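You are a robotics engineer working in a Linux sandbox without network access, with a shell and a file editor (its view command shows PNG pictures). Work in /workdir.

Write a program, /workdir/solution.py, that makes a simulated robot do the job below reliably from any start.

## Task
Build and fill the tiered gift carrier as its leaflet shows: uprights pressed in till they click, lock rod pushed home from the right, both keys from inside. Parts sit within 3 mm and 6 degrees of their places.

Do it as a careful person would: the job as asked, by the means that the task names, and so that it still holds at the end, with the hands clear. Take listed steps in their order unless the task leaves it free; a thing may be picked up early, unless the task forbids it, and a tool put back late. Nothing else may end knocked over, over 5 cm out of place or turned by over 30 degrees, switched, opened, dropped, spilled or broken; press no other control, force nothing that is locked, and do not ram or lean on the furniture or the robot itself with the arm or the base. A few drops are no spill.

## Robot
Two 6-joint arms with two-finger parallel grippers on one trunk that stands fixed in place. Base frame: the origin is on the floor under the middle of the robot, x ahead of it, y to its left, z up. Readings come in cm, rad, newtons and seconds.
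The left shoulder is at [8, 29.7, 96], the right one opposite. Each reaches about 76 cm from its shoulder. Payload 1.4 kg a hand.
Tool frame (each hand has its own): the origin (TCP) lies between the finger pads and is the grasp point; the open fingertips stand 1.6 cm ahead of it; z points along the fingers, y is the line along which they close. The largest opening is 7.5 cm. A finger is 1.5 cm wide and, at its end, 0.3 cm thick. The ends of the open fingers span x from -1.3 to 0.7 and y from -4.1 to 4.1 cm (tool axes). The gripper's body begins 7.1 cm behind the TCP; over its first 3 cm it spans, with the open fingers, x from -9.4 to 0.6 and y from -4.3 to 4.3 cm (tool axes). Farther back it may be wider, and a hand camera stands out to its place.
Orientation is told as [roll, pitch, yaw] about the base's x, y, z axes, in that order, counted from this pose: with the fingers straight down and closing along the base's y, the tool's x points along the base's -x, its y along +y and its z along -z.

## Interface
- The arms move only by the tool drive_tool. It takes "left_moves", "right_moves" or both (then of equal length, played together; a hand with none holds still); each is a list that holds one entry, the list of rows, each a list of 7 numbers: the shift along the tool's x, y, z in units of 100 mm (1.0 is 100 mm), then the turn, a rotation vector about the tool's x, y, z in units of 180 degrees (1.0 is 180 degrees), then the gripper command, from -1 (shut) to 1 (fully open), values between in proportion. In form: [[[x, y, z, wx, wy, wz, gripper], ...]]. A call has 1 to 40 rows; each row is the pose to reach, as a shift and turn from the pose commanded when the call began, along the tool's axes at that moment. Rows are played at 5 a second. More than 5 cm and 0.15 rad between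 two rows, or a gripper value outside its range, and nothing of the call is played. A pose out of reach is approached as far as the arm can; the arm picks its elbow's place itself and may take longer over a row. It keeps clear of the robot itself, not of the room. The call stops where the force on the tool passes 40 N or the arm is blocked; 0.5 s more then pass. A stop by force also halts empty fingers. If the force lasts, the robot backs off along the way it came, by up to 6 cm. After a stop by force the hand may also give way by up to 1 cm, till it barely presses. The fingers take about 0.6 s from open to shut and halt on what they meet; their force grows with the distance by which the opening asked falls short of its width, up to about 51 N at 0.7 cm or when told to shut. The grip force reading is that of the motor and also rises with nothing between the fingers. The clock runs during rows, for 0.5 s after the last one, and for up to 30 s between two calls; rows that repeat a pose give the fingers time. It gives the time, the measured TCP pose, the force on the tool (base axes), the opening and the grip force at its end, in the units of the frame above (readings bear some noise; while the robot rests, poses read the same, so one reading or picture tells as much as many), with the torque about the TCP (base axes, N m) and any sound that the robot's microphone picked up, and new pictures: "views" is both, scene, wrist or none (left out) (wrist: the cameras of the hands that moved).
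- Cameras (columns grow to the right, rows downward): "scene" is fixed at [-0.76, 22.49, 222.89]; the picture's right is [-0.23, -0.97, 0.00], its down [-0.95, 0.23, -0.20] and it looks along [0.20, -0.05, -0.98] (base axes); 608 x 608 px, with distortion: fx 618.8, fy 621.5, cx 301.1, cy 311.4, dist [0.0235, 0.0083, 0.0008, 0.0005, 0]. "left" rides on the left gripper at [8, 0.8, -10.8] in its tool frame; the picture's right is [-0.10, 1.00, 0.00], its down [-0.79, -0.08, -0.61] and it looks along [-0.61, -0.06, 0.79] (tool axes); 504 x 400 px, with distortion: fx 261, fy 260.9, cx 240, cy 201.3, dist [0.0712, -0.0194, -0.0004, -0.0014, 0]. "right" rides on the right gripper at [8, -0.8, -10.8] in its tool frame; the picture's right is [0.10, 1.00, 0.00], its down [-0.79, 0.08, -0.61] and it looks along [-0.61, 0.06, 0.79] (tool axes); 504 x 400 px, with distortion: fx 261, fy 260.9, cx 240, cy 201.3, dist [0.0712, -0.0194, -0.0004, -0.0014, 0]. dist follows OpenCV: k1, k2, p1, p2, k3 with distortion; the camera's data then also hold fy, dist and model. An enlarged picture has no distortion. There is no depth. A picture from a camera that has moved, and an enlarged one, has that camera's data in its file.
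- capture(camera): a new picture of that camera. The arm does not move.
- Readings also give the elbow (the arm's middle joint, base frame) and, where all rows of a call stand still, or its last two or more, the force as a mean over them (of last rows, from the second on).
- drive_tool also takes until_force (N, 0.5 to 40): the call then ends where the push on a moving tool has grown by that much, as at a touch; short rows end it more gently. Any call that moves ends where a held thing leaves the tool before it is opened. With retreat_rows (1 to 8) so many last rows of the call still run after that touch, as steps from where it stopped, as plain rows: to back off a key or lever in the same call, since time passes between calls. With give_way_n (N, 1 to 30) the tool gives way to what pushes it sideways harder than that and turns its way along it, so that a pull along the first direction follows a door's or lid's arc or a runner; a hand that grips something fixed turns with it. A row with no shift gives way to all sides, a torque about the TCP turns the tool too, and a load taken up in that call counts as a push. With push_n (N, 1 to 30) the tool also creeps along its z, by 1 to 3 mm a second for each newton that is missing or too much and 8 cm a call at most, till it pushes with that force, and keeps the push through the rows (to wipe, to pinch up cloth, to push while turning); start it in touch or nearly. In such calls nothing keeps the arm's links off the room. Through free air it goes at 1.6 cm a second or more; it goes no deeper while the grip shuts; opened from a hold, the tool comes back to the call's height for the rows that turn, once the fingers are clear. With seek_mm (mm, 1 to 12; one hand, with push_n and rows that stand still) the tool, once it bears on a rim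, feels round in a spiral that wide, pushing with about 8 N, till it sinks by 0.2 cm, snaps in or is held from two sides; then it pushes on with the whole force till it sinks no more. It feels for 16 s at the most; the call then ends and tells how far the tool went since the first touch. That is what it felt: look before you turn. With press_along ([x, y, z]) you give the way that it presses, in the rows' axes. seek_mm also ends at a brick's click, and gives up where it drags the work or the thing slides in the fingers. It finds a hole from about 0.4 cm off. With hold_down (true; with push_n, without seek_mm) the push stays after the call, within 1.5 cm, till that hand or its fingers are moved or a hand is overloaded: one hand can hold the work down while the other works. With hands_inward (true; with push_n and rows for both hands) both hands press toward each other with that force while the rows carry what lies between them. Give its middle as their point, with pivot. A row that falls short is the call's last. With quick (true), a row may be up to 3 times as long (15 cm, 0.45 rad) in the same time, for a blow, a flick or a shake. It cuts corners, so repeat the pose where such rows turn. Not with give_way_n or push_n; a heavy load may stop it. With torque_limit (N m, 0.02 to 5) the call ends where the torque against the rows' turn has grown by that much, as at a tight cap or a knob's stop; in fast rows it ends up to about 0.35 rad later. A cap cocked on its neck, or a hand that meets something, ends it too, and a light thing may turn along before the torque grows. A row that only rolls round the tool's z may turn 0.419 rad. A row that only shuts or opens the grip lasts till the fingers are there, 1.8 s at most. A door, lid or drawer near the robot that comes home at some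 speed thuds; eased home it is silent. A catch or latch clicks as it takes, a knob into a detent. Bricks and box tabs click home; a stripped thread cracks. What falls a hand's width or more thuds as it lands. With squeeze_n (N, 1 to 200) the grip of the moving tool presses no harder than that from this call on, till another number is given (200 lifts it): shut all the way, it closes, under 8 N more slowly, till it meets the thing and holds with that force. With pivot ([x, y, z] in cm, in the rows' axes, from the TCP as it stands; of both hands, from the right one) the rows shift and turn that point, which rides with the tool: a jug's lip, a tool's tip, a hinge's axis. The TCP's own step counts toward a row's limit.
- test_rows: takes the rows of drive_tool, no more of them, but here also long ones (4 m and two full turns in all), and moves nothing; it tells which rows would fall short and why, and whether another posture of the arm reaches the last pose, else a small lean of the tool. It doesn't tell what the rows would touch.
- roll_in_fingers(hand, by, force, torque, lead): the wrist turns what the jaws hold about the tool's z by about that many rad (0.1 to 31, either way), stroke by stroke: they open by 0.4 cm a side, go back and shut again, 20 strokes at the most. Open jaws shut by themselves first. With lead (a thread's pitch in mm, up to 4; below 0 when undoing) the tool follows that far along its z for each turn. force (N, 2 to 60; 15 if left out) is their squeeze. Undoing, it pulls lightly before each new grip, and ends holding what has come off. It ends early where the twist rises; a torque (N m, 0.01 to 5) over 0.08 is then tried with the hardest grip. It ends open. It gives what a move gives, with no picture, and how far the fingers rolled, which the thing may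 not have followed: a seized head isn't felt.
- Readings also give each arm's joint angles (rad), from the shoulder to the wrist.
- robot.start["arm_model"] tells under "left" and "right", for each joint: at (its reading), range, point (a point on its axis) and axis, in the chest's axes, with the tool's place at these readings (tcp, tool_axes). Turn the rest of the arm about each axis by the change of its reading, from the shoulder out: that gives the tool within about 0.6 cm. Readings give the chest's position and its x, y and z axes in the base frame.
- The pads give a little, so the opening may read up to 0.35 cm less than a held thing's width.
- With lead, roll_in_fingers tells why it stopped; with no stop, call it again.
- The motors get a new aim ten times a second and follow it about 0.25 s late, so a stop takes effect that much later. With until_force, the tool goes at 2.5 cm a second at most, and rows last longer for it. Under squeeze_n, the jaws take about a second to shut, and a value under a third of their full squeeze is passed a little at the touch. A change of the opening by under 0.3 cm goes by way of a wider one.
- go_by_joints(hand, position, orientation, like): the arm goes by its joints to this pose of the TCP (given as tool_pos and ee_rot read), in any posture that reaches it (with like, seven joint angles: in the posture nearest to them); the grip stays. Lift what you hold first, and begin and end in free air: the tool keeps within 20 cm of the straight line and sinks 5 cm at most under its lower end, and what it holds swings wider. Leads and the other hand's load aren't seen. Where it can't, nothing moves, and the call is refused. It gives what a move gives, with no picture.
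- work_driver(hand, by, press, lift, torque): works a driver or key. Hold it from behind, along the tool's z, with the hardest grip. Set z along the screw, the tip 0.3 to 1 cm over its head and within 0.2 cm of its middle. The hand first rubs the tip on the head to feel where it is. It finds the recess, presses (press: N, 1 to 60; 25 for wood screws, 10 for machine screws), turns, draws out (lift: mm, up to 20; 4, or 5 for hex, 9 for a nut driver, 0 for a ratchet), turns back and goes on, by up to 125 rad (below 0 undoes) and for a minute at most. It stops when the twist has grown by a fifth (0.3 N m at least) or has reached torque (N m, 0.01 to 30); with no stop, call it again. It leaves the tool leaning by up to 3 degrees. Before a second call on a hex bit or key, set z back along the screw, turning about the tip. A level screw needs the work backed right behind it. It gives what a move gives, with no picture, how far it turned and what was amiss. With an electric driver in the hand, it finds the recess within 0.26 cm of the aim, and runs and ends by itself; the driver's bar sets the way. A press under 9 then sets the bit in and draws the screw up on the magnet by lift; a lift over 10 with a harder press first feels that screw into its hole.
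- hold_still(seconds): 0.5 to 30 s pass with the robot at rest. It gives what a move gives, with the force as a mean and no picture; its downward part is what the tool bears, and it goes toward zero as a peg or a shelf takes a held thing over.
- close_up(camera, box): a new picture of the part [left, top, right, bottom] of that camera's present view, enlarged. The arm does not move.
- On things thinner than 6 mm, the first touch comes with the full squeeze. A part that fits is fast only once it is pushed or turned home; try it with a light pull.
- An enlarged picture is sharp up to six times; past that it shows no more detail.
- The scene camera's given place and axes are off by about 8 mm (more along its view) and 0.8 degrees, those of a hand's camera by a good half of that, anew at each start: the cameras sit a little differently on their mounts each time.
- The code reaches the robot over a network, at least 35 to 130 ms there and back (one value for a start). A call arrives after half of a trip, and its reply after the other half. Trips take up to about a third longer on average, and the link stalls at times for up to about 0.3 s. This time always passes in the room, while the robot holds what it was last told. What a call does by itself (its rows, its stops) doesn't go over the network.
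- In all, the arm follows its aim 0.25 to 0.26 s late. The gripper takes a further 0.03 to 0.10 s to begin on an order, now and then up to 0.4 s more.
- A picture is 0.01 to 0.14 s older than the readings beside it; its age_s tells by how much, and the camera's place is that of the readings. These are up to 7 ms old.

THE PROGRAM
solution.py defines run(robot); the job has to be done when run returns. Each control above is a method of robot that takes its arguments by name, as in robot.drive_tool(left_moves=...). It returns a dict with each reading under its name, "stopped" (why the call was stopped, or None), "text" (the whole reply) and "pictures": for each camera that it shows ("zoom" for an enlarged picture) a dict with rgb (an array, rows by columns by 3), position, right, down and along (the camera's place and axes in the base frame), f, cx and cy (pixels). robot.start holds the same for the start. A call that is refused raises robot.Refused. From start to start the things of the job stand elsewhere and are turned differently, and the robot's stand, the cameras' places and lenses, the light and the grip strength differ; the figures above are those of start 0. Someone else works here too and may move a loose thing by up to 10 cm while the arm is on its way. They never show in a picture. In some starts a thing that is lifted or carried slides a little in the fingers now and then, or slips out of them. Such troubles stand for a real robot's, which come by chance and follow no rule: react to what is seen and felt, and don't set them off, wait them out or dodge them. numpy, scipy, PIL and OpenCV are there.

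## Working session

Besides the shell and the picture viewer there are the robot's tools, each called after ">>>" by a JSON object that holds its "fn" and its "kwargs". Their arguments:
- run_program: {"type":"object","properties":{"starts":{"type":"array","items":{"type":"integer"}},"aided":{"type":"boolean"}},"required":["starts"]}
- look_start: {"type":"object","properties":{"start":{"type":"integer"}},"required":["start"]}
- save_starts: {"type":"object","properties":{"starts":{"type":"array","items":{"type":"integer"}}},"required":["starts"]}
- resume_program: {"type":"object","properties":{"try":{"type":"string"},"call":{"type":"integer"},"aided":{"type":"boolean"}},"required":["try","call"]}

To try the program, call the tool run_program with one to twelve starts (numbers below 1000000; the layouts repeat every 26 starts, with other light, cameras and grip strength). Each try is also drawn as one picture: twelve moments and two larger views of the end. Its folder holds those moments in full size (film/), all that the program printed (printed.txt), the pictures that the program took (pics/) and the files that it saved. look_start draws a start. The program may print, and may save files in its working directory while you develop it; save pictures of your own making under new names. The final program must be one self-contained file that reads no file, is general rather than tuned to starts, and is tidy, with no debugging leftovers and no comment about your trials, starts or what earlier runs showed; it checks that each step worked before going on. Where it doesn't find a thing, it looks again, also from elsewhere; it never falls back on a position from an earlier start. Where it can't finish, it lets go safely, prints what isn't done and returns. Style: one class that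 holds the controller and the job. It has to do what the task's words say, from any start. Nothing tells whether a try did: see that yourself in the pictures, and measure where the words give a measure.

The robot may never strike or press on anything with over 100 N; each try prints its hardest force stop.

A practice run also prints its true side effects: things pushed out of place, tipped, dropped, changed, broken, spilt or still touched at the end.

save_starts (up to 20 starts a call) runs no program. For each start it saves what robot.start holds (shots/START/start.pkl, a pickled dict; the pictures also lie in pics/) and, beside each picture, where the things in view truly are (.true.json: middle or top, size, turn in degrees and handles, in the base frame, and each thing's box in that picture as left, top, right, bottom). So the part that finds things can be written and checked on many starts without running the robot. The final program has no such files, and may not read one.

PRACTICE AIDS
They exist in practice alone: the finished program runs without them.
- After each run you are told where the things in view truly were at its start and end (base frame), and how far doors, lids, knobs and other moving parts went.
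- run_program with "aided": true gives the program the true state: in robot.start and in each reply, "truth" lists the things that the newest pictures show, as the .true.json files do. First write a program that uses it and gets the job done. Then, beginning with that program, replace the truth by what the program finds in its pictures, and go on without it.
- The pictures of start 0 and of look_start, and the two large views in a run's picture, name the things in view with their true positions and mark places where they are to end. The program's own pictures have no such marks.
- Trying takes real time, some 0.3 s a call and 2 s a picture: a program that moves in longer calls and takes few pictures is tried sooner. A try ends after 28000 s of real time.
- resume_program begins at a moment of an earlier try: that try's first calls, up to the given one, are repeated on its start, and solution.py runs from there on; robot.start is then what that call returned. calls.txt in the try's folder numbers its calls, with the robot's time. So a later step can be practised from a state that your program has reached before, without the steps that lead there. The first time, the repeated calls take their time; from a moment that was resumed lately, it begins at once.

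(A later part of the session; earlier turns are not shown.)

```bash
cd /workdir && cat src/f_class* src/g_motion*
```

```text
# ---------------------------------------------------------------- the leaflet

TIERS = ('round', 'slotted', 'lid')
CLEARANCE = 2.0  # how far a travelling hand keeps from everything
FAINT = 0.6  # the credit up to which a sighting is passed over
SURE = 0.87  # the credit from which on a part is not taken for anything else


def leaflet():
    """The steps in their order. Places are in the base's frame: x to the right, y away from the robot, z up.

    A part comes in along its path of offsets from the place; it is lined up afresh at each of them.
    """
    steps = []

    def add(name, kind, place, path, support=None, colours=None, holes=()):
        steps.append(Record(name=name, kind=kind, place=place, path=[np.array(offset, float) for offset in path],
                            support=support, colours=colours, holes=holes, part=None, seat=None, done=False))
        return steps[-1]

    def lowered(*heights):
        return [Z * height for height in heights]

    sides = (('left', -1), ('right', 1))
    uprights = [add(f'{name} upright', 'upright', flat(8.7 * side, 0, 1.8), lowered(3.0, 1.55)) for name, side in sides]
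    lower = add('round-welled tray', 'round', flat(0, 0, 1.8), lowered(19.0, 17.4, 14.6, 1.0))
    for depth, y in (('back', 1), ('front', -1)):
        for name, side in sides:
            add(f'{depth} {name} tin', 'tin', flat(3.6 * side, 2.6 * y, 2.8), lowered(5.0, 1.3), lower,
                ['blue' if side == y else 'green'])
    upper = add('slotted tray', 'slotted', flat(0, 0, 5.7), lowered(15.1, 13.5, 10.7, 1.0), lower)
    for name, x, colours in (('left', -4.6, ['white']), ('right', 4.6, ['white']), ('middle', 0, ['orange', 'gold'])):
        add(f'{name} tea finger', 'finger', flat(x, 0, 6.7), lowered(5.0, 1.3), upper, colours)
    add('lid', 'lid', flat(0, 0, 9.6), lowered(11.2, 9.6, 6.8, 1.0), upper)
    add('lock rod', 'rod', flat(9.28, 0, 11.9), [X * left for left in (21.1, 19.8, 18.5, 11.9, 10.6, 2.4, 1.1)],
        holes=np.array([(8.7, 0, 11.9), (0, 0, 11.9)]))
    add('handle bar', 'bar', flat(0, 0, 16.52), lowered(4.8, 3.35))
    for (name, side), upright in zip(sides, uprights):
        add(f'{name} key', 'key', flat(8.1 * side, 0, 17.72, math.pi * (side < 0)),
            [(-2.6 * side, 0, 1.6), (-2.5 * side, 0, 0.3)], upright)
    return steps


class Setback(Exception):
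    """Something did not go as planned."""


class CarrierBuilder:
    """Keeps one joint estimate of the arms' errors, the cameras and the parts, and builds the carrier with it."""

    def __init__(self, robot):
        self.robot, start = robot, robot.start
        self.random = np.random.default_rng(0)
        self.kinds, self.steps = all_kinds(), leaflet()
        self.jaws, self.palm = (jaw_shape(-1), jaw_shape(1)), palm_shape()
        self.links = [block((-4, -4.5, -4), (4, 4.5, 30.5)), forearm_shape(), wrist_shape()]
        self.plinth = block((-30, -45, 0), (16.5, 45, 88), 0), np.eye(4)
        self.trunk = [self.plinth, (block((-30, -38, 0), (15, 38, 125), 0), np.eye(4))]
        self.state, self.doubt = np.zeros(0), np.zeros((0, 0))
        self.table = self.add_node(None, flat(0, 0, 74))
        self.loosen(self.table, self.table.local, (0, 0, 0.3), 0)
        self.scene = self.add_camera('scene', None, camera_frame(start['pictures']['scene']), (0.8, 0.8, 1.5), 0.8)
        self.hands = [self.add_hand(name, side) for name, side in (('left', 1), ('right', -1))]
        self.parts = [self.add_part('base', ['wood'])] + [self.add_part(step.kind, step.colours) for step in self.steps]
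        self.base, self.stands, self.area, self.surveyed, self.clicks = self.parts[0], None, None, False, 0
        for hand in self.hands:
            hand.haze = self.allot(1)
        self.note(start)

    # ------------------------------------------------------------ the estimate

    def allot(self, count, variance=0.0):
        start = len(self.state)
        self.state, self.doubt = np.pad(self.state, (0, count)), np.pad(self.doubt, (0, count))
        self.doubt[start:, start:] = variance * np.eye(count)
        return slice(start, start + count)

    def forget(self, slot, variance=0.0):
        self.state[slot] = self.doubt[slot] = self.doubt[:, slot] = 0
        self.doubt[slot, slot] = variance * np.eye(slot.stop - slot.start)

    def add_node(self, parent, local, **details):
        return Record(parent=parent, local=local, slot=self.allot(6), arm=None, **details)

    def add_camera(self, name, parent, frame, shifts, turns):
        local = frame if parent is None else inverse(parent.reading) @ frame
        camera = self.add_node(parent, local, name=name, lens=lens_of(self.robot.start['pictures'][name]))
        self.loosen(camera, frame, shifts, turns)
        return camera

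    def add_hand(self, name, side):
        start = self.robot.start
        arm = make_arm(start['arm_model'][name], pose(start['chest position']))
        reading, angles = tool_reading(start, name)
        hand = Record(name=name, side=side, arm=arm, parent=None, slot=self.allot(24, 1.0), reading=reading,
                      angles=angles, aim=reading, errors=error_twists(arm, angles), asked=7.5, load=None, guides=[])
        hand.camera = self.add_camera(name, hand, camera_frame(start['pictures'][name]), (0.3, 0.3, 0.7), 0.35)
        return hand

    def add_part(self, name, colours):
        kind = self.kinds[name]
        return self.add_node(self.table, np.eye(4), name=name, kind=kind, shape=kind.shape,
                             colours=colours or kind.colours, known=False, credit=0.0, failed=[], unsure=False)

    def pose_of(self, node, state=None):
        state = self.state if state is None else state
        if node.arm:
            return screw(node.errors @ state[node.slot]) @ node.reading
        local = node.local @ screw(state[node.slot])
        return self.pose_of(node.parent, state) @ local if node.parent else local

    def middle(self, part):
        return apply(self.pose_of(part), part.shape.middle)

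    def rates_of(self, node):
        """The twist of a node for each entry of the state."""
        rates = self.rates_of(node.parent) if node.parent else np.zeros((6, len(self.state)))
        rates[:, node.slot] = node.errors if node.arm else carried(self.pose_of(node))
        return rates

    def loosen(self, node, frame, shifts, turns):
        """Grow the doubt about a node by shifts (cm) along and turns (degrees) about the axes of a frame."""
        twists = carried(inverse(self.pose_of(node))) @ freedom(frame, shifts, turns)
        self.doubt[node.slot, node.slot] += twists @ twists.T

    def distrust(self, hand):
        """Grow the doubt about an arm's errors."""
        self.doubt[hand.slot, hand.slot] += np.diag([0.03] * 18 + [9.0] * 6)

    def pin(self, hand, point, direction, miss):
        """Learn from touch: a point of the load is not `miss` off its line through the carrier, as was thought."""
        row = np.r_[direction, np.cross(point, direction)] @ (self.rates_of(hand.load) - self.rates_of(self.base))
        if miss ** 2 > 4 * (row @ self.doubt @ row + 0.08 ** 2):
            self.distrust(hand)
        gain = self.doubt @ row / (row @ self.doubt @ row + 0.08 ** 2)
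        self.state, self.doubt = self.state - gain * miss, self.doubt - np.outer(gain, row @ self.doubt)

    def attach(self, part, parent, frame, shifts, turns, axes=None):
        """Start afresh with a part that is at about this pose and moves with the parent."""
        part.parent, part.local, part.known, part.credit = parent, inverse(self.pose_of(parent)) @ frame, True, 1.0
        self.forget(part.slot)
        self.loosen(part, pose(self.middle(part)) if axes is None else axes, shifts, turns)

    def note(self, reply):
        """Take in the readings. The part of a tool's error that no model explains is renewed as the arm moves."""
        for hand in self.hands:
            reading, angles = tool_reading(reply, hand.name)
            keep = math.exp(-max(0.0, np.linalg.norm(angles - hand.angles) - 0.002) / 0.6)
            rest = slice(hand.slot.stop - 6, hand.slot.stop)
            self.state[rest] *= keep
            self.doubt[rest] *= keep
            self.doubt[:, rest] *= keep
            self.doubt[rest, rest] += (1 - keep ** 2) * np.eye(6)
            hand.reading, hand.angles, hand.errors = reading, angles, error_twists(hand.arm, angles)
            hand.opening, hand.squeeze = reply[hand.name + '_opening'], reply[hand.name + '_grasp_force']
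            hand.force = np.array(reply[hand.name + '_contact_force'])

    def reading_for(self, hand, tool):
        """What the arm reads when its tool truly has this pose."""
        reading, angles = tool, hand.angles
        for _ in range(3):
            found = joint_angles(hand.arm, reading)
            angles = found if np.isfinite(found).all() else angles
            reading = screw(-error_twists(hand.arm, angles) @ self.state[hand.slot]) @ tool
        return reading

    def height(self):
        return self.pose_of(self.table)[2, 3]

    def bodies(self, parts):
        return [(part.shape, self.pose_of(part)) for part in parts if part.known]

    def gripper(self, tool, opening):
        jaws = [(jaw, tool @ pose(side * Y * opening / 2)) for jaw, side in zip(self.jaws, (-1, 1))]
        return jaws + [(self.palm, tool)]

    def arm_bodies(self, hand, angles):
        """Blocks around the upper arm, the forearm and the wrist."""
        tool, axes, points = chain(hand.arm, angles)
        wrist = apply(tool, hand.arm.wrist_in_tool)
        frames = []
        for start, end in ((points[1], points[2]), (points[2], points[3]), (wrist, points[3])):
            ahead = unit(end - start)
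            frames.append(pose(start, np.array([np.cross(axes[1], ahead), axes[1], ahead]).T))
        return list(zip(self.links, frames))

    def posture(self, hand):
        """The joint angles as they truly are."""
        angles = joint_angles(hand.arm, self.pose_of(hand))
        return angles if np.isfinite(angles).all() else hand.angles

    def robot_bodies(self, hand):
        return self.gripper(self.pose_of(hand), hand.opening) + self.arm_bodies(hand, self.posture(hand))

    def other(self, hand):
        return self.hands[hand is self.hands[0]]

    # ------------------------------------------------------------ moving

    def call(self, control, **arguments):
        try:
            return getattr(self.robot, control)(**arguments)
        except self.robot.Refused as refusal:
            raise Setback(f'the robot refused: {refusal}') from None

    def play(self, hand, aims, opening=None, **options):
        """Lead the hand's command through these poses."""
        hand.asked = hand.asked if opening is None else opening
        grip = float(np.clip(2 * hand.asked / 7.5 - 1, -1, 1))
        for start in range(0, len(aims), 20):
            moves = [inverse(hand.aim) @ within_reach(hand.arm, aim) for aim in aims[start:start + 20]]
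            rows = [[*(move[:3, 3] / 10).tolist(), *(turn_of(move) / math.pi).tolist(), grip] for move in moves]
            reply = self.call('drive_tool', **{hand.name + '_moves': [rows]}, **options)
            self.note(reply)
            self.clicks += any(sound in str(reply.get('heard')) for sound in ('snap', 'click'))
            hand.aim = hand.aim @ pose(moves[-1][:3, 3], turn(turn_of(moves[-1])))
            if reply['stopped'] or 'out of reach' in reply['text']:
                hand.aim = hand.reading
                raise Setback(reply['stopped'] or 'the arm does not reach')
            if 'leant on' in reply['text']:
                raise Setback('the arm touched something')

    def aim_at(self, hand, aim, step=2.0, **options):
        distance, angle = apart(hand.aim, aim)
        count = max(1, math.ceil(max(distance / step, angle / 0.1)))
        self.play(hand, [blend(hand.aim, aim, (k + 1) / count) for k in range(count)], **options)

    def glide(self, hand, tool, step=2.0, **options):
        """Go straight to a true pose of the tool; the command keeps its present lead over the reading."""
        self.aim_at(hand, self.reading_for(hand, tool) @ inverse(hand.reading) @ hand.aim, step, **options)
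        self.check_lead(hand, 2.8)

    def check_lead(self, hand, most):
        """The arm must have followed its command; if not, the command comes back to it."""
        if apart(hand.aim, hand.reading)[0] > most:
            self.aim_at(hand, blend(hand.aim, hand.reading, 0.9))
            if apart(hand.aim, hand.reading)[0] > 0.7 * most:
                hand.aim = hand.reading
            raise Setback('the arm is held back')

    def set_jaws(self, hand, opening, **options):
        self.play(hand, [hand.aim], opening, **options)

    def close_in(self, hand, tool, tolerance, point=(0, 0, 0), way=None, tries=4):
        """Correct till a point that rides with the tool is where this pose has it; along the way it matters less.

        False if something holds the hand back.
        """
        lead, force = hand.aim[:3, 3] - hand.reading[:3, 3], hand.force
        for _ in range(tries):
            error = apply(tool, point) - apply(self.pose_of(hand), point)
            if way is not None:
                error -= 0.7 * way * (error @ way)
            if np.linalg.norm(error) < tolerance and apart(tool, self.pose_of(hand))[1] < 0.12 * tolerance:
                break
            self.glide(hand, tool)
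            strain = np.linalg.norm(hand.aim[:3, 3] - hand.reading[:3, 3] - lead)
            if strain > 1.1 or np.linalg.norm(hand.force - force) > 9:
                return False
        return True

    def feel(self, hand, tool, way, press, reach):
        """Go on along the line through a pose till the command leads by `press`, or to `reach` beyond that pose."""
        for _ in range(12):
            gone = (self.pose_of(hand)[:3, 3] - tool[:3, 3]) @ way
            if (hand.aim[:3, 3] - hand.reading[:3, 3]) @ way > press or gone > reach:
                break
            self.glide(hand, shifted(tool, way * (gone + 0.35)), 0.8)

    def obstacles(self, hand, leave=None):
        parts = [part for part in self.parts if part is not leave and part is not hand.load]
        return self.bodies(parts) + self.robot_bodies(self.other(hand)) + self.trunk

    def free_gaps(self, points):
        """How far points are above the table and short of the stands behind the parts."""
        gaps = points[:, 2] - self.height()
        if self.stands:
            limits = np.where(points[:, 1] > self.stands.split + 3, self.stands.left, self.stands.right)
            gaps = np.minimum(gaps, np.maximum(limits, self.stands.least) - points[:, 0])
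        return gaps

    def path_gaps(self, hand, path, obstacles):
        """The clearance of the hand, its wrist and its load at each posture of a path."""
        held = [(hand.load.shape, inverse(self.pose_of(hand)) @ self.pose_of(hand.load))] if hand.load else []
        skin = skins(self.gripper(np.eye(4), max(hand.opening, hand.asked)) + held)
        points = np.array([np.vstack([apply(chain(hand.arm, angles)[0], skin),
                                      skins(self.arm_bodies(hand, angles)[2:])]) for angles in path])
        crowd = points.reshape(-1, 3)
        return np.minimum(gap_to(crowd, obstacles), self.free_gaps(crowd)).reshape(len(path), -1).min(1)

    def detours(self, hand, start, goal):
        """Ways (lists of postures) to the goal: by raised postures, backed off the ends, and around the front."""
        random, ways = self.random, [[start, goal]]
        backs = [-chain(hand.arm, end)[0][:3, 2] for end in (start, goal)]
        for count in range(360):
            shares = np.sort(random.random(2) * 0.3 + (0, 0.7)) if count % 2 else random.random(1)
            vias = list(start + np.outer(shares, goal - start))
            first, last = (swerved(hand.arm, end, random.uniform(0, 14) * Z + random.uniform(0, 8) * back)
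                           for end, back in zip((start, goal), backs))
            if count % 3 == 0:
                vias = [swerved(hand.arm, via, random.normal((-8, 0, 2), (6, 4, 3)))
                        for via in start + np.outer(random.uniform((0.2, 0.7), (0.7, 1)), goal - start)]
            else:
                vias += (0.08 + count / 1200) * random.normal((0, -1.2, -0.2, 0.8, 0, 0), 0.7, (len(vias), 6))
            ways.append([start, *([first] * (count % 5 < 2)), *vias[:count % 7], *([last] * (count % 4 < 2)), goal])
        return ways

    def route(self, hand, goal):
        """Postures along a short way to the goal that keeps well clear of all; a load stays low over the table."""
        start, obstacles = self.posture(hand), self.obstacles(hand)
        ends = np.minimum(self.path_gaps(hand, [start, goal], obstacles), CLEARANCE) - 0.25

        def lengths(way):
            return np.r_[0, np.cumsum(np.linalg.norm(np.diff(way, axis=0) * (50, 45, 35, 25, 20, 12), axis=1) + 1e-6)]

        def along(way, shares):
            marks = lengths(way)
            return np.array([np.interp(shares * marks[-1], marks, joint) for joint in np.transpose(way)]).T

        def effort(way):
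            if not np.isfinite(way).all():
                return np.inf
            tools = np.array([chain(hand.arm, angles)[0] for angles in way])
            if joint_room(hand.arm, tools[1:-1]).min(initial=1) < 0.03:
                return np.inf
            tolls = np.ones(len(way))
            if hand.load:
                beside = np.maximum(self.area[0] - tools[:, :2, 3], 0).max(1)
                tolls += ((tools[:, 2, 3] - self.height()) / 8) ** 2 + (beside / 2) ** 2
            return np.diff(lengths(way)) @ (tolls[:-1] + tolls[1:])

        def want(way, spacing):
            length = lengths(way)[-1]
            shares = np.linspace(0, 1, 2 + math.ceil(length / spacing))
            rise = 0.12 * length * shares
            needed = np.minimum(np.minimum(ends[0] + rise, ends[1] + rise[::-1]), CLEARANCE)
            return ((needed - self.path_gaps(hand, along(way, shares), obstacles)) / np.maximum(needed, 0.3)).max()

        best, least = None, 0.6
        ways = [(effort(way), way) for way in self.detours(hand, start, goal)]
        for cost, way in sorted(ways, key=lambda entry: entry[0]):
            if cost < np.inf and least > 0 and want(way, 9.0) < max(least - 0.03, 0):
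                if (lack := want(way, 2.0)) < least:
                    best, least = way, lack
        if best is None:
            raise Setback('the way is not free')
        for _ in range(150 if hand.load else 0):
            way, number = list(along(best, np.linspace(0, 1, 6)) if len(best) < 6 else best), self.random.integers(1, 5)
            smooth = (way[number - 1] + 2 * way[number] + way[number + 1]) / 4
            way[number] = swerved(hand.arm, smooth, self.random.normal(-Z, 2.5))
            if effort(way) < effort(best) and want(way, 9.0) <= max(least, 0) and want(way, 2.0) <= max(least, 0):
                best = way
        shares = np.linspace(0, 1, 3 + math.ceil(lengths(best)[-1] / (2.4 if least <= 0 else 1.6)))[1:]
        return along(best, shares - 0.6 * np.sin(2 * math.pi * shares) / (2 * math.pi))

    def travel(self, hand, tool, opening=None):
        """Take the tool through free air to a true pose."""
        if opening is not None and abs(opening - hand.asked) > 0.2:
            self.set_jaws(hand, opening)
        reading = self.reading_for(hand, tool)
        if joint_room(hand.arm, np.array([tool, reading])).min() < 0:
            raise Setback('the arm does not reach')
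        path = self.route(hand, joint_angles(hand.arm, tool))
        leads = np.linspace(np.nan_to_num(joint_angles(hand.arm, hand.aim) - self.posture(hand)),
                            joint_angles(hand.arm, reading) - path[-1], len(path))
        aims, last = [], hand.aim
        for aim in (chain(hand.arm, angles)[0] for angles in path + leads):
            distance, angle = apart(last, aim)
            count = math.ceil(max(distance / 4.8, angle / 0.145, 0.1))
            aims += [blend(last, aim, (k + 1) / count) for k in range(count)]
            last = aim
        self.play(hand, aims)
        self.check_lead(hand, 2.4 if hand.load else 1.3)

    def park(self, hand):
        """Swing an arm out to the side, and as far back as it takes to leave the scene camera its view."""
        work = np.array(list(product(range(28, 60, 4), range(-32, 33, 4), (75, 88))), float)
        eye = np.array(self.robot.start['pictures']['scene']['position'])

        def cost(tool):
            bodies = self.gripper(tool, 5.0) + self.arm_bodies(hand, joint_angles(hand.arm, tool))
            return hidden(eye, work, bodies).mean() - tool[0, 3] / 300

        tool = min((flat(*hand.arm.points[0, :2], height, heading * DEG * hand.side) @ pose(X * reach, DOWN)
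                    for heading, reach, height in ((90, 25, 100), (115, 25, 100), (130, 32, 96))), key=cost)
        if apart(self.pose_of(hand), tool)[0] > 4:
            self.travel(hand, tool)
```

```bash
cd /workdir && cat src/h_vision* src/i_plan*
```

```text
    # ------------------------------------------------------------ looking

    def picture(self, camera, points=None):
        """A new picture, enlarged so that it just holds the points."""
        size = camera.lens.size
        half, middle = size / 2, size / 2
        if points is not None:
            pixels, depths = project(Record(frame=self.pose_of(camera), **vars(camera.lens)), points)
            pixels, finest = np.clip(pixels, 0, size), 0.028 * camera.lens.f / max(depths.mean(), 1.0)
            half = min(max((np.ptp(pixels, axis=0) / size).max() + 0.04, 1 / 6, finest), 1) * size / 2
            middle = np.clip((pixels.min(0) + pixels.max(0)) / 2, half, size - half)
        box = np.r_[middle - half, middle + half].round().astype(int).tolist()
        reply = self.call('close_up', camera=camera.name, box=box)
        view = make_view(reply['pictures']['zoom'], self.pose_of(camera))
        view.camera = camera
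        return view

    def screens(self, leave=()):
        """All that can hide something: the parts, both arms and the plinth that they stand on."""
        parts = [part for part in self.parts if not among(part, leave)]
        return self.bodies(parts) + [body for hand in self.hands for body in self.robot_bodies(hand)] + [self.plinth]

    def haze_rates(self, view, node):
        """How a node seems to shift with the state: a hand's camera misjudges the distance of the hand's load."""
        hand, rates = view.camera.parent, np.zeros((3, len(self.state)))
        if hand and node is hand.load:
            rates[:, hand.haze.start] = node.kind.haze * unit(self.middle(node) - view.frame[:3, 3])
        return rates

    def see(self, view, nodes, least=0.55, others=None):
        """Fit the nodes' shapes to the view together and learn from those that match. Each is told its match."""
        view.frame = self.pose_of(view.camera)
        owners = visible_edges(view, self.bodies(nodes), self.screens(nodes) if others is None else others, -10)
        amounts = np.bincount(owners.owner, owners.weight, len(nodes))
        for node in nodes:
            node.match, node.amount = 0.0, 0.0
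        nodes = [node for node, amount in zip(nodes, amounts) if amount > 6]
        if not nodes:
            return
        rates = np.array([self.rates_of(node) for node in nodes]) - self.rates_of(view.camera)
        hazes = np.array([self.haze_rates(view, node) for node in nodes])
        rates[:, :3] += hazes
        sizes, axes = np.linalg.eigh(self.doubt)
        root = axes * np.sqrt(np.maximum(sizes, 0))
        sizes, axes = np.linalg.svd(np.vstack(rates) @ root, full_matrices=False)[1:]
        basis = root @ axes[sizes > 1e-5].T

        def posed(values):
            state = self.state + basis @ values
            back = view.frame @ inverse(self.pose_of(view.camera, state))
            return [(node.shape, shifted(back @ self.pose_of(node, state), haze @ state))
                    for node, haze in zip(nodes, hazes)]

        result = fit(view, posed, rates @ basis, self.screens(nodes) if others is None else others, least)
        if result:
            self.state = self.state + basis @ result.values
            self.doubt = self.doubt - basis @ (np.eye(len(result.values)) - result.spread) @ basis.T
            view.frame = self.pose_of(view.camera)
            for node, match, amount in zip(nodes, result.matches, result.amounts):
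                node.match, node.amount = min(1.0, match / node.shape.clarity), amount

    def known(self):
        return [part for part in self.parts if part.known]

    def agreement(self, parts):
        """How much of the parts' edges the last view confirmed, and how much it should have shown."""
        parts = [part for part in parts if part.known]
        return np.array([sum(part.match * part.amount for part in parts), sum(part.amount for part in parts)])

    def family(self, part):
        return [other for other in self.known() if other is part or other.parent is part]

    def unsettle(self, part, shifts, turns):
        """Grow the doubt about a part in the ways that it can have shifted."""
        if part.parent.arm:
            self.loosen(part, self.pose_of(part.parent) @ pose(Z), (0.4, 0.02, 0.4), (0.7, 8, 0.7))
        else:
            self.loosen(part, pose(self.middle(part)), shifts, turns)

    def reconsider(self, view, prior, witnesses, good, doubt_more):
        """If the witnesses fit less than well, fit the view afresh with more doubt; keep that if it is clearly better.

        The prior is the estimate as it was before the view; it is returned with the doubt that proved right.
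        """
        support, shown = self.agreement(witnesses)
        if shown < 8 or support > good * shown:
            return prior
        steady, scores = (self.state, self.doubt), [(part.match, part.amount) for part in self.known()]
        self.state, self.doubt = prior[0], prior[1].copy()
        doubt_more()
        looser = self.state, self.doubt
        self.see(view, self.known())
        better, visible = self.agreement(witnesses)
        if better > max(support + 2, (support / shown + 0.1) * visible, 0.55 * visible):
            return looser
        self.state, self.doubt = steady
        for part, score in zip(self.known(), scores):
            part.match, part.amount = score
        return prior

    def study(self, view, suspect=None, shifts=0.5, turns=7):
        """Learn from a view. A poor fit may mean that the suspect has shifted or that an arm is off its reading."""
        prior = self.state, self.doubt
        self.see(view, self.known())
        if suspect:
            prior = self.reconsider(view, prior, self.family(suspect), 0.8,
                                    lambda: self.unsettle(suspect, shifts, turns))
        for hand in self.hands:
            witnesses = [part for part in self.known() if (part is hand.load) != (view.camera is hand.camera)]
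            prior = self.reconsider(view, prior, witnesses, 0.7, lambda: self.distrust(hand))

    def look(self, camera, points=None, suspect=None, shifts=0.5, turns=7):
        self.study(self.picture(camera, points), suspect, shifts, turns)

    def blur(self, hand, tool, part, twists):
        """How much of the doubt (twists) about a part would be left after a picture taken with the tool there."""
        view = Record(frame=tool @ inverse(self.pose_of(hand)) @ self.pose_of(hand.camera), **vars(hand.camera.lens))
        screens = self.bodies(other for other in self.parts if other is not part) + self.gripper(tool, 6.0)
        edges = visible_edges(view, self.bodies([part]), screens)
        rows = (edges.normals[:, None] @ edges.rates)[:, 0] @ twists
        return np.sqrt(np.trace(np.linalg.inv(rows.T @ (rows * edges.weight[:, None]) + np.eye(twists.shape[1]))))

    def sight_jaws(self, hand):
        """Learn how a camera sits on its hand from the open jaws."""
        tool = self.pose_of(hand)
        view = self.picture(hand.camera, apply(tool, corners((-2, -4.6, -2), (0.7, 4.6, 2.5))))
        jaws = [self.add_node(hand, inverse(tool) @ frame, shape=shape, known=True)
                for shape, frame in self.gripper(tool, hand.opening)[:2]]
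        for jaw in jaws:
            self.loosen(jaw, tool, 0.04, 0.15)
        self.see(view, jaws, 0.5, [])

    def standing_at(self, point):
        """The known parts that take up this spot of the table."""
        spot = np.array([[*point[:2], self.height() + 0.6]])
        boxes = [(part, block(part.shape.hull.min(0), part.shape.hull.max(0), 0)) for part in self.known()]
        return [part for part, box in boxes if gap_to(spot, [(box, self.pose_of(part))])[0] < 0.4]

    def admit(self, view, candidates, doubtful, frame, worth):
        """Take a sighting for one of the candidates, which are all alike; it ousts doubtful parts of less credit."""
        middle = apply(frame, candidates[0].shape.middle)
        rivals = self.standing_at(middle)
        for rival in rivals:
            if among(rival, candidates) and np.linalg.norm(self.middle(rival) - middle) < 2.5:
                rival.credit = max(rival.credit, worth)
        part = min(candidates, key=lambda part: part.known * (part.credit - 0.5 * among(part, rivals)))
        ousted = rivals + [part] if part.known else rivals
        if all(among(other, doubtful) and other.credit < worth - 0.03 for other in ousted):
            for other in ousted:
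                other.known = False
            self.lay(part, frame, 0.5, 4, view.camera)
            self.see(view, [part], 0.5)
            part.known, part.credit, part.unsure = part.match > 0.5, worth, self.surveyed and len(part.kind.rests) > 1

    def find(self, views):
        """Search the views for the parts that aren't known for sure, the large ones first."""
        for names in (('base', 'round', 'slotted', 'lid', 'bar', 'upright'), ('rod', 'finger', 'tin'), ('key',)):
            doubtful = [part for part in self.parts if part.name in names and not (part.known and part.credit > SURE)]
            sorts, found = {}, []
            for part in doubtful:
                sorts.setdefault((part.name, *part.colours), []).append(part)
            for view in views if sorts else ():
                view.frame, screens = self.pose_of(view.camera), self.screens(doubtful)
                settled = self.bodies(part for part in self.parts if not among(part, doubtful))
                colours = without(view, colour_map(view, self.height()), settled)
                for alike in sorts.values():
                    kind, wanted = alike[0].kind, alike[0].colours
                    fallen = self.surveyed and not all(part.known for part in alike)
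                    for rest in kind.rests if fallen else [kind.rest]:
                        found += [(worth, alike, view, inverse(view.frame) @ frame) for worth, frame in
                                  sightings(view, colours, kind, rest, wanted, self.height(), screens) if worth > FAINT]
            for worth, alike, view, local in sorted(found, key=lambda entry: -entry[0]):
                self.admit(view, alike, doubtful, self.pose_of(view.camera) @ local, worth)

    def lay(self, part, frame, shift, swing, camera):
        """Take a part as lying on the table where a camera shows it: it shares the errors of that camera's pose."""
        rest = rest_of(part.kind, frame)
        spot = frame @ inverse(rest)
        point = pose((*spot[:2, 3], self.height()))
        yaw = yaw_of(spot) % (-math.pi if part is self.base else 2 * math.pi)
        frame = point @ flat(0, 0, 0, yaw) @ rest
        self.attach(part, self.table, frame, (shift, shift, 0.015), (0.1, 0.1, swing))
        rates = carried(inverse(point)) @ (self.rates_of(camera) - self.rates_of(self.table))
        sight = point[:3, 3] - self.pose_of(camera)[:3, 3]
        rates[:3] -= np.outer(sight / sight[2], rates[2])
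        rates[3:5] = 0
        spread = np.eye(len(self.state))
        spread[part.slot] += carried(inverse(frame) @ point) @ rates
        self.doubt = spread @ self.doubt @ spread.T

    # ------------------------------------------------------------ planning how to hold a part

    def make_leg(self, part, grips, frames, offsets, costs, spare, back, leans=(0,)):
        """Each grip with the part at each of the frames: the tool poses on the way there, and each hand's costs."""
        tools = np.array(frames)[None] @ np.array([grip.tool for grip in grips])[:, None]
        widths = np.array([[grip.width] for grip in grips])
        costs = np.hstack([costs + np.zeros(tools.shape[:2]) + ((widths + 1.5) * lean) ** 2 * 6 for lean in leans])
        tools = np.hstack([leaned(tools, widths, lean) for lean in leans])
        tools = np.stack([pose(offset) @ tools for offset in [0 * Z, *offsets]] + [tools @ pose(-Z * back)], axis=2)
        room = np.array([joint_room(hand.arm, tools).min(-1) for hand in self.hands])
        level, outline = tools[:, :, 0, 2], np.vstack([shape.hull for shape in (*self.jaws, self.palm)])
        lowest = (level[..., :3] @ outline.T).min(-1) + level[..., 3] - widths / 2 * np.abs(level[..., 1])
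        cost = np.where((room > 0.07) & (costs < 7) & (lowest > self.height() - 0.3), cramp(room), np.inf) + costs
        return Record(part=part, grips=grips, frames=list(frames) * len(leans), tools=tools, cost=cost, spare=spare,
                      checked=np.zeros(cost.shape, bool),
                      obstacles=self.bodies(other for other in self.parts if other is not part) + self.trunk)

    def check(self, leg, index):
        """Add what the clearances and the arm's errors cost for one way to hold the part."""
        hand, grip, least = self.hands[index[0]], leg.grips[index[1]], 9.0
        tools, own, beyond = leg.tools[index[1:]], [(leg.part.shape, leg.frames[index[2]])], 0.0
        for number, tool in enumerate(tools):
            movers = self.gripper(tool, grip.width + 2 * leg.spare)
            least = min(least, gap_between(movers, leg.obstacles), gap_between(movers, own) + 0.3 if number == 0 else 9)
            if least < 0.15:
                break
            body, arm = skins(movers), self.arm_bodies(hand, joint_angles(hand.arm, tool))[1:]
            body = body[np.linalg.norm(body - tool[:3, 3], axis=1) > 4.5]
            arm_gap = gap_between(arm, leg.obstacles[:-len(self.trunk)])
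            least = min(least, self.free_gaps(body).min() - 0.3, arm_gap - 0.9)
            beyond = max(beyond, -0.3 - self.free_gaps(skins(arm[1:])).min())
        extra = np.inf
        if least >= 0.15 and beyond < 2:
            readings = [self.reading_for(hand, tool) for tool in tools]
            true, read = joint_room(hand.arm, np.array([tools, readings])).min(1)
            if read > 0.015:
                extra = 2 * max(0.0, 0.7 - least) ** 2 / least + 12 * beyond ** 2 + max(0.0, cramp(read) - cramp(true))
        leg.checked[index], leg.cost[index] = True, leg.cost[index] + extra

    def grip_costs(self, part, grips):
        """For each hand and grip; those like one that has failed cost more."""
        costs = np.array([[grip.cost for grip in grips]] * 2)
        for hand, tool in part.failed:
            angles = np.array([apart(tool, grip.tool)[1] for grip in grips])
            costs[int(hand is self.hands[1])] += 0.4 + 2 * np.exp(-(angles / 0.25) ** 2)
        return costs

    def best_of(self, leg, costs=0.0, only=None):
        """The cheapest way to do a single leg, with any hand or only one: the hand, its pose and the part's."""
        costs = costs + np.array([[0 if only is None or only is hand else np.inf] for hand in self.hands])
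        for _ in range(1500):
            totals = leg.cost + costs[..., None]
            index = np.unravel_index(totals.argmin(), totals.shape)
            if not np.isfinite(totals[index]):
                break
            if leg.checked[index]:
                return self.hands[index[0]], leg.tools[index[1:]][0], leg.frames[index[2]]
            self.check(leg, index)
        raise Setback('no hand gets there')

    def cheapest(self, legs):
        """The cheapest way from the first leg to the last; at each between, the part is set down and gripped anew."""
        pick, *stages, place = legs
        part, grips = pick.part, self.grip_costs(pick.part, pick.grips)
        for _ in range(5000):
            held, lying = [pick.cost.min(-1) + grips], []
            for stage in stages:
                lying.append((held[-1][..., None] + stage.cost).min((0, 1)))
                held.append((stage.cost + lying[-1]).min(-1) + grips)
            totals = held.pop() + place.cost.min(-1)
            if not np.isfinite(totals.min()):
                break
            way = np.unravel_index(totals.argmin(), totals.shape)
            uses = [(place, (*way, place.cost[way].argmin()))]
            for stage in stages[::-1]:
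                spot, later = (stage.cost[way] + lying.pop()).argmin(), way
                way = np.unravel_index((held.pop() + stage.cost[..., spot]).argmin(), totals.shape)
                uses = [(stage, (*way, spot)), (stage, (*later, spot))] + uses
            start, (leg, end) = (*way, pick.cost[way].argmin()), uses[0]
            waiting = [(leg, index) for leg, index in [(pick, start), *uses[::-1]] if not leg.checked[index]]
            if not waiting:
                return Record(part=part, cost=totals.min(), hand=self.hands[way[0]], grip=pick.grips[way[1]],
                              pick=pick.tools[start[1:]][0], goal=leg.frames[end[2]], path=None,
                              astray=part.parent is self.base)
            self.check(*waiting[0])
        return None

    def places(self, part, step):
        """The poses, in the base's frame, in which the part may be let go, and their costs."""
        places = [(step.place @ twin, 0.0) for twin in part.kind.twins]
        if part.name == 'key':
            places = [(step.place @ pose((-short, 0, 0.06), turn(Y * 2 * DEG)), short ** 2) for short in (0.9, 1.3)]
        if part.name in ('finger', 'tin') and step.place[0, 3]:
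            for lean in (7 * DEG, 12 * DEG):
                rise = part.shape.hull[:, 0].max() * math.sin(lean)
                tipped = pose(Z * rise, turn(-Y * lean * np.sign(step.place[0, 3])))
                places += [(step.place @ tipped @ twin, 40 * lean ** 2) for twin in part.kind.twins]
        return places

    def stages(self, part, rest, farthest, count):
        """Free spots on the table where the part could be set down; it costs if it may overhang."""
        low, high = self.area
        free = np.ones(GRID.shape[:2], np.uint8)
        for shape, frame in self.bodies(other for other in self.parts if other is not part):
            cv2.fillConvexPoly(free, cv2.convexHull(cells(apply(frame, shape.hull))), 0)
        spots = self.random.uniform((*(low + 2), 0), (farthest, high[1], 2 * math.pi), (100 * count, 3))
        outline = np.unique(apply(rest, part.shape.skin)[:, :2].round(), axis=0)
        points = spots[:, None, :2] + outline @ Rotation.from_rotvec(-spots[:, 2:] * Z).as_matrix()[:, :2, :2]
        columns, rows = np.clip(cells(points), 0, np.array(free.shape[::-1]) - 1).T
        gaps = cv2.distanceTransform(free, cv2.DIST_L2, 3)[rows, columns].min(0) * CELL
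        fitting = np.flatnonzero((gaps > 1.5) & (points < high + 3).all((1, 2)))[:count]
        return [(flat(*spots[k, :2], self.height(), spots[k, 2]) @ rest, 0.2 * np.maximum(low - points[k], 0).max())
                for k in fitting]

    def pick_leg(self, part, grips):
        self.stands.least = skins(self.bodies([part]))[:, 0].max() + 1
        frames = [self.pose_of(part) @ twin for twin in part.kind.twins[:None if part.kind.even else 1]]
        return self.make_leg(part, grips, frames, [Z * 2.5], 0.0, 0.5, 5.0, part.kind.leans)

    def stage_leg(self, part, grips, rests, farthest=50):
        spots = [spot for rest in rests for spot in self.stages(part, rest, farthest, max(200 // len(rests), 50))]
        if not spots:
            raise Setback('there is no free spot on the table')
        frames, costs = zip(*spots)
        tipped = np.array([frame[2] - rest_of(part.kind, frame)[2] for frame in frames])
        falls = tipped @ np.r_[part.shape.middle, 1] - self.height()
        costs = 1.5 + 2.2 * (np.abs(tipped[:, :3]).max(1) > 0.05) + falls ** 4 + costs
        return self.make_leg(part, grips, frames, [Z * 2.5], costs, 0.5, 5.0)

    def upset(self, part):
        return part.parent is self.table and rest_of(part.kind, self.pose_of(part)) is not part.kind.rest

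    def righting(self, part):
        """How to begin turning a fallen part the right way up; it may be let go a little short of a quarter turn."""
        flips, tips = part.kind.flips, [turn(part.kind.topple * axis) for axis in (0 * X, X, -X, Y, -Y)]
        rests = [resting(part.shape.points, tip @ rest[:3, :3]) for rest in part.kind.rests for tip in tips]
        pick = self.pick_leg(part, flips)
        stage, goal = self.stage_leg(part, flips, rests[5:]), self.stage_leg(part, flips, rests[:5])
        plans = (self.cheapest([pick, *[stage] * hops, goal]) for hops in range(4))
        return next((plan for plan in plans if plan), None)

    def plan(self, part, step, patient=True):
        """How to take a part in along a path to its place, or to a spot from which another grip can."""
        base, grips = self.site(step), part.kind.grips
        if self.upset(part):
            return self.righting(part)
        frames, costs = zip(*self.places(part, step))
        path = [offset + (step.place[:3, 3] - frames[0][:3, 3]) * (1, 1, 0) for offset in step.path]
        offsets = [base[:3, :3] @ offset for offset in path]
        offsets += [offsets[0] * share for share in (0.25, 0.5, 0.75) if np.linalg.norm(offsets[0]) > 8]
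        pick = self.pick_leg(part, grips)
        place = self.make_leg(part, grips, [base @ frame for frame in frames], offsets, np.array(costs), 0.3, 0.0)
        best = self.cheapest([pick, place])
        if best:
            best.path = [shifted(inverse(base) @ best.goal, offset) for offset in path + [0 * Z]]
        if best is None or best.cost > 6 and patient:
            with suppress(Setback):
                stage = self.stage_leg(part, grips, [part.kind.rest])
                for hops in (1, 2, 3):
                    if hops == 1 or best is None or best.cost > 6 * hops:
                        plan = self.cheapest([pick, *[stage] * hops, place])
                        best = plan if best is None or plan and plan.cost < best.cost else best
        return best

    def foresight(self, part):
        """How to move a part that the standing carrier would put out of reach; None if there is no need or no way."""
        carrier = [(self.kinds[step.kind].shape, self.pose_of(self.base) @ step.place)
                   for step in self.steps if step.kind in ('upright', *TIERS)]
        now, later = (self.pick_leg(part, part.kind.grips) for _ in range(2))
        later.obstacles = carrier + self.trunk
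        easy, hard = self.cheapest([now, now]), self.cheapest([later, later])
        if easy is None or hard and hard.cost < easy.cost + 10:
            return None
        stage = self.stage_leg(part, part.kind.grips, [part.kind.rest], self.middle(part)[0] - 2)
        stage.obstacles = carrier + stage.obstacles
        return self.cheapest([now, stage])

    def vantage(self, hand, part, twists):
        """A pose of the tool, well clear of everything, from which its camera tells these freedoms of a part."""
        frame, middle = self.pose_of(part), self.middle(part)
        lead = pose(-EYE - (17 + part.shape.radius) * unit((-0.45, 0, 1)))
        tools = [flat(*middle, heading * DEG) @ pose(rotation=turn(-Y * tilt * DEG) @ DOWN) @ lead
                 for heading in range(0, 360, 20) for tilt in (-10, 5, 20, 35)]
        tools = [tool for tool in tools if joint_room(hand.arm, tool) > 0.1]
        if not tools:
            raise Setback('no hand gets there')
        costs = [[4 * self.blur(hand, tool, part, twists) + 0.5 * apart(tool, self.pose_of(hand))[1]] for tool in tools]
        views = [Record(tool=inverse(frame) @ tool, width=5.0) for tool in tools]
        leg = self.make_leg(part, views, [frame], [X, -X, Y, -Y, -Z], np.array(costs), 0.5, 0.0)
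        return self.best_of(leg, only=hand)[1]

    def fence(self):
        """The parts as they are laid out tell where there is table; a stand rises just behind them, on either side."""
        if self.base.known:
            laid_out = [self.base] + [part for part in self.parts if part.credit > 0.75 and part.name != 'key']
            points, (x, y, _) = skins(self.bodies(laid_out)), self.middle(self.base)
            left, right = (points[side * (points[:, 1] - y - 8) > 0, 0].max(initial=x + 14) + 4 for side in (1, -1))
            self.stands = Record(split=y + 8, left=left, right=right, least=0.0)
            self.area = points[:, :2].min(0), points[:, :2].max(0)

    def site(self, step):
        """The base's frame, as the part that bears this step's part has it."""
        return self.pose_of(step.support.part) @ inverse(step.support.seat) if step.support else self.pose_of(self.base)

    def choose(self, step, patient):
        """The best plan among the loose parts that would do for a step."""
        parts = [part for part in self.known() if part.name == step.kind and step.colours in (None, part.colours)
                 and not any(other.part is part for other in self.steps)]
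        astray = [part for part in parts if part.parent is self.base]
        plans = [plan for plan in (self.plan(part, step, patient) for part in astray or parts) if plan]
        if not plans:
            raise Setback('no hand can take it there' if parts else 'it is not found')
        return min(plans, key=lambda plan: plan.cost)
```

```bash
cd /workdir && sed -n 1,290p src/j_job.py
```

```text
    # ------------------------------------------------------------ keeping track of the parts

    def lost(self):
        return [part for part in self.parts if not part.known]

    def around(self, part, margin=3.0):
        return apply(self.pose_of(part), corners(part.shape.hull.min(0) - margin, part.shape.hull.max(0) + margin))

    def review(self, views):
        """Forget each loose part that is missing in the view that should show most of it; then look for the lost."""
        loose, scores = [part for part in self.known() if part.parent is self.table and part is not self.base], []
        for view in views:
            self.study(view)
            scores.append([(part.amount, part.match) for part in loose])
        for part, (amount, match) in zip(loose, map(max, zip(*scores))):
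            if amount > 15 and match < 0.75:
                part.known, part.credit = match > 0.35, min(part.credit, 0.72)
        self.find(views)

    def overview(self):
        for hand in self.hands:
            if not hand.load:
                self.park(hand)
        if self.base.known:
            for _ in range(2):
                self.look(self.scene, self.around(self.base, 12), self.base, (4, 4, 0), (0, 0, 12))
        self.review([self.picture(self.scene, ring((45, y, self.height()), Z, 30)) for y in (-42, 0, 42)])

    def scan(self, x, y):
        """Look down on the table from high above this spot."""
        hand = self.hands[int(y < 0)]
        spot = flat(x, y, self.height() + 22, math.atan2(y - 30 * hand.side, x) / 2)
        tools = np.array([spot @ pose(rotation=turn(-Y * tilt * DEG) @ DOWN) for tilt in range(0, 41, 10)])
        with suppress(Setback):
            self.park(self.other(hand))
            self.travel(hand, tools[np.minimum(joint_room(hand.arm, tools), 0.1).argmax()], 7.5)
            self.review([self.picture(hand.camera)])

    def close_view(self, part, margin):
        """A picture of a loose part: from a hand if one gets there, or else from above."""
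        hand = self.hands[int(self.middle(part)[1] < 0)]
        try:
            self.park(self.other(hand))
            self.travel(hand, self.vantage(hand, part, freedom(pose(self.middle(part)), 0.1, 1)), 7.5)
            return self.picture(hand.camera, self.around(part, margin))
        except Setback:
            return self.picture(self.scene, self.around(part, 12))

    def guesses(self, part, view):
        """For each way that a part can rest, its best sighting near where it is thought to be: (credit, pose, view)."""
        others, screens, best = [other for other in self.parts if other is not part], self.screens([part]), []
        colours = without(view, colour_map(view, self.height()), self.bodies(others))
        for rest in part.kind.rests:
            near = [(worth, frame, view) for worth, frame in
                    sightings(view, colours, part.kind, rest, part.colours, self.height(), screens)
                    if np.linalg.norm(apply(frame, part.shape.middle) - self.middle(part)) < 1 + part.shape.radius]
            best.append(max([(FAINT, None, view)] + near, key=lambda guess: guess[0]))
        return best

    def identify(self, part):
        """Find out which way up and which way round a part lies, from above and from close by together."""
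        for hand in self.hands:
            self.park(hand)
        above = self.guesses(part, self.picture(self.scene, self.around(part, 4)))
        close = self.guesses(part, view := self.close_view(part, 4))
        pair = max(zip(above, close), key=lambda pair: pair[0][0] + pair[1][0])
        worth, frame, source = max(pair, key=lambda guess: guess[0])
        if worth > FAINT:
            self.lay(part, frame, 0.5, 4, source.camera)
        self.study(view)
        part.known, part.unsure = worth > FAINT or part.match > 0.6, False

    def search_table(self):
        """Look for the lost parts from ever farther off the places where they were seen last."""
        spots = [(x, y) for x in (30, 46) for y in (-52, -36, -20, -6, 6, 20, 36, 52)]
        while spots and self.lost():
            last = self.pose_of(self.lost()[0])[:2, 3]
            spots.sort(key=lambda spot: np.linalg.norm(last - spot))
            self.scan(*spots.pop(0))

    def survey(self):
        for hand in self.hands:
            self.sight_jaws(hand)
        self.overview()
        self.fence()
        for y in (-30, -5, 30, 5):
            self.scan(38, y)
        self.fence()
        for part in sorted(self.parts, key=lambda part: -self.middle(part)[1]):
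            if part.known and part.credit < SURE:
                self.review([self.close_view(part, 7)])
        self.search_table()
        if not self.base.known:
            raise Setback('the base is not found')
        self.base.credit, self.surveyed = 1.0, True
        self.fence()

    # ------------------------------------------------------------ taking and letting go

    def reach_for(self, plan):
        """Bring the open jaws around a part, looking on the way; tell how the part will sit in them."""
        part, hand = plan.part, plan.hand
        planned = self.pose_of(part)
        hold = inverse(planned) @ plan.pick
        self.park(self.other(hand))
        self.travel(hand, plan.pick @ pose(-5 * Z), min(7.5, plan.grip.width + 1.0))
        self.loosen(part, pose(self.middle(part)), (0.2, 0.2, 0), (0, 0, 2))
        spots, views = [(other, self.middle(other)) for other in self.known()], [self.picture(hand.camera)]
        self.review(views if part.failed else views + [self.picture(self.scene, ring(self.middle(part), Z, 20))])
        if any(not other.known or np.linalg.norm(self.middle(other) - spot) > 2 for other, spot in spots):
            raise Setback('something has been moved')
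        for back in (2.0, 0.5):
            self.look(hand.camera, self.around(part), part, (0.5, 0.5, 0), (0, 0, 7))
            part.known = part.match > 0.5
            if not part.known or apart(planned @ hold, self.pose_of(part) @ hold)[0] > 1.5:
                raise Setback('it has been moved')
            if gap_between(self.gripper(self.pose_of(part) @ hold, hand.opening), self.obstacles(hand, part)) < 0:
                raise Setback('something lies in the way')
            unloaded = hand.force[2]
            self.glide(hand, self.pose_of(part) @ hold @ pose(-back * Z), 1.0)
        self.close_in(hand, self.pose_of(part) @ hold, 0.12, TIP * Z, tries=5)
        for _ in range(6):
            if hand.force[2] > unloaded + 5:
                self.aim_at(hand, shifted(hand.aim, 0.12 * Z))
        miss = apply(inverse(self.pose_of(hand)) @ self.pose_of(part) @ hold, TIP * Z) - TIP * Z
        return pose(miss * (1, 0, 1)) @ inverse(plan.grip.tool)

    def take(self, plan):
        """Grip a part and, if it lies on the table, lift it."""
        part, hand, width = plan.part, plan.hand, plan.grip.width
        seat, lying = self.reach_for(plan), part.parent is self.table
        try:
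            self.set_jaws(hand, 0.0, squeeze_n=part.kind.squeeze)
            if not max(0.15, width - 0.6) < hand.opening < width + 0.4:
                raise Setback('the jaws have not closed on it as they should')
        except Setback:
            self.unsettle(part, (0.5, 0.5, 0), (0, 0, 8))
            part.unsure = lying
            self.set_jaws(hand, min(7.5, max(width, hand.opening) + 1.0))
            raise
        tool = self.pose_of(hand)
        self.attach(part, hand, tool @ seat, (0.12, 0.06, 0.12), (1.5, 3, 1.5), tool)
        self.forget(hand.haze, 1.0)
        hand.load, hand.width = part, width
        if lying:
            self.glide(hand, shifted(tool, 3 * Z), 1.0)
            self.check_load(hand)

    def holds(self, hand):
        """Whether the load is still there. Slack jaws are given the time to shut."""
        if hand.load and hand.squeeze < 3:
            self.note(self.call('hold_still', seconds=1.5))
        return hand.load is not None and hand.opening > max(0.15, hand.width - 0.6)

    def check_grip(self, hand):
        if not self.holds(hand):
            raise Setback('it has slipped from the jaws')

    def check_load(self, hand):
        """Make sure of the load, and of how it sits in the jaws."""
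        self.check_grip(hand)
        self.look(hand.camera, self.around(hand.load), hand.load)
        if hand.load.match < 0.4:
            raise Setback('it has shifted in the jaws')

    def withdraw(self, hand, distance=4.0):
        """Take the hand off the work along the freest of a few straight ways."""
        tool, obstacles = self.pose_of(hand), self.obstacles(hand)

        def worth(way):
            tools = np.array([shifted(tool, way * distance * share) for share in (0.12, 0.25, 0.5, 0.75, 1)])
            gaps = [gap_between(self.gripper(other, hand.opening), obstacles) for other in tools]
            return min(gaps) + 0.05 * sum(gaps) - (joint_room(hand.arm, tools).min() < 0.02)

        self.glide(hand, shifted(tool, distance * max((-tool[:3, 2], Z, unit(Z - tool[:3, 2])), key=worth)), 1.0)

    def let_go(self, hand, parent, frame):
        part, hand.load = hand.load, None
        self.attach(part, parent, frame, 0.15, 1.5)
        self.set_jaws(hand, hand.width + 0.7)
        self.withdraw(hand)

    def drop_off(self, hand):
        """The last resort: lower the load where it is, till it rests on something, and let go."""
        part = hand.load
        depth = apply(self.pose_of(part), part.shape.hull)[:, 2].min() - self.height()
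        with suppress(Setback):
            self.advance(hand, shifted(self.pose_of(hand), -depth * Z), -Z, searches=0)
        self.let_go(hand, self.table, self.pose_of(part))
        self.unsettle(part, 0.5, 6)

    def set_down(self, hand, frame):
        """Lay the load on the table."""
        part = hand.load
        self.travel(hand, self.tool_for(hand, shifted(frame, 2.5 * Z)))
        self.look(hand.camera, None, part)
        self.advance(hand, self.tool_for(hand, shifted(frame, -0.1 * Z)), -Z, searches=0)
        self.let_go(hand, self.table, frame)
        self.lay(part, frame, 0.3, 3, hand.camera)
        self.look(hand.camera, self.around(part), part, (0.7, 0.7, 0), (0, 0, 10))

    def put_away(self, hand):
        """Lay the load on any free spot that this grip allows."""
        part, frame = hand.load, self.pose_of(hand.load)
        grip = Record(tool=inverse(frame) @ self.pose_of(hand), width=hand.width)
        leg = self.stage_leg(part, [grip], part.kind.rests)
        leg.cost += [0.02 * apart(spot, frame)[0] + 4 * (rest_of(part.kind, spot) is not part.kind.rest)
                     for spot in leg.frames]
        self.set_down(hand, self.best_of(leg, only=hand)[2])

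    def recover(self):
        """After a setback: free the hands and find out where everything is."""
        for hand in self.hands:
            with suppress(Setback):
                if apart(hand.aim, hand.reading)[0] > 1.1:
                    self.aim_at(hand, blend(hand.aim, hand.reading, 0.7))
            with suppress(Setback):
                if hand.load and not self.holds(hand):
                    self.attach(hand.load, self.table, self.pose_of(hand.load), 1, 5)
                    hand.load.known, hand.load = False, None
                    self.set_jaws(hand, hand.width + 0.7)
            with suppress(Setback):
                if self.path_gaps(hand, [self.posture(hand)], self.obstacles(hand))[0] < 1.5:
                    self.withdraw(hand)
        self.overview()
        for hand in self.hands:
            if hand.load:
                self.put_away(hand)
                self.overview()
        self.search_table()

    # ------------------------------------------------------------ fitting a part

    def tool_for(self, hand, frame):
        """The pose of the tool at which its load has this one."""
        return frame @ inverse(self.pose_of(hand.load)) @ self.pose_of(hand)

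    def wiggle(self, hand, way, radius):
        """Lead the command out across the way and back in again, in two turns of a spiral."""
        aside, shares = np.linalg.svd(way[None])[2][1:], np.linspace(0, 1, 21)[1:, None]
        angles = 2 * math.pi * (2 * shares + self.random.random())
        offsets = radius * np.sin(math.pi * shares ** 0.7) * np.c_[np.cos(angles), np.sin(angles)] @ aside
        self.play(hand, [shifted(hand.aim, offset) for offset in offsets])

    def advance(self, hand, tool, way, point=(0, 0, 0), slack=0.15, enough=0.3, searches=5):
        """Go on to a pose in moves that keep a point on its line; tell whether less than `enough` of the way is left.

        The command leads by a centimetre at most. Where the hand is held back, it slides about under that light push.
        """
        def way_left():
            return (apply(tool, point) - apply(self.pose_of(hand), point)) @ way

        start = left = least = way_left()
        lead, stalls, searched = 0.0, 0, 0
        while left > slack and stalls < 14 and apart(hand.aim, hand.reading)[0] < 2.0:
            stride = min(left, 2.5, 0.35 + start - left) if lead < 0.4 else min(left, 0.35, 1.0 - lead)
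            if lead > 0.8 and stalls >= 2 * searched + 2:
                if searched == (min(searches, 1) if left < enough else searches):
                    break
                self.wiggle(hand, way, 0.45 + 0.14 * searched)
                stride, searched = 0.0, searched + 1
            else:
                self.glide(hand, shifted(tool, -way * (left - stride)), 0.8)
            gain, left = left - way_left(), way_left()
            lead = max(0.0, lead + stride - gain) * (0.6 if gain > 0.25 else 1)
            stalls, searched, least = (0, 0, left) if left < least - 0.25 else (stalls + 1, searched, least)
        if lead > 0.5:
            self.aim_at(hand, shifted(hand.aim, -way * (lead - 0.3)))
        return left < enough

    def nose(self, hand, place, way):
        """The corners of the load that go first, in the tool's frame."""
        hull = hand.load.shape.hull
        depths = hull @ (place[:3, :3].T @ way)
        return apply(inverse(self.pose_of(hand)) @ self.pose_of(hand.load), hull[depths > depths.max() - 0.6])

    def watch(self, hand, nose):
        """Look at the load and the carrier where they meet, from above and from the hand."""
        self.check_grip(hand)
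        spot = apply(self.pose_of(hand), nose)
        focus = corners(spot.min(0) - 5, spot.max(0) + 5)
        self.look(self.scene, focus, self.base, (0.7, 0.7, 0), (0, 0, 3))
        above = self.agreement(self.family(self.base))
        self.look(hand.camera, focus, None if hand.guides else hand.load)
        support, shown = above + self.agreement(self.family(self.base))
        if support < 0.45 * shown - 8:
            raise Setback('the carrier has moved')
        for hole, axis in product(hand.guides, (1, 2)):
            rod, base = self.pose_of(hand.load), self.pose_of(self.base)
```

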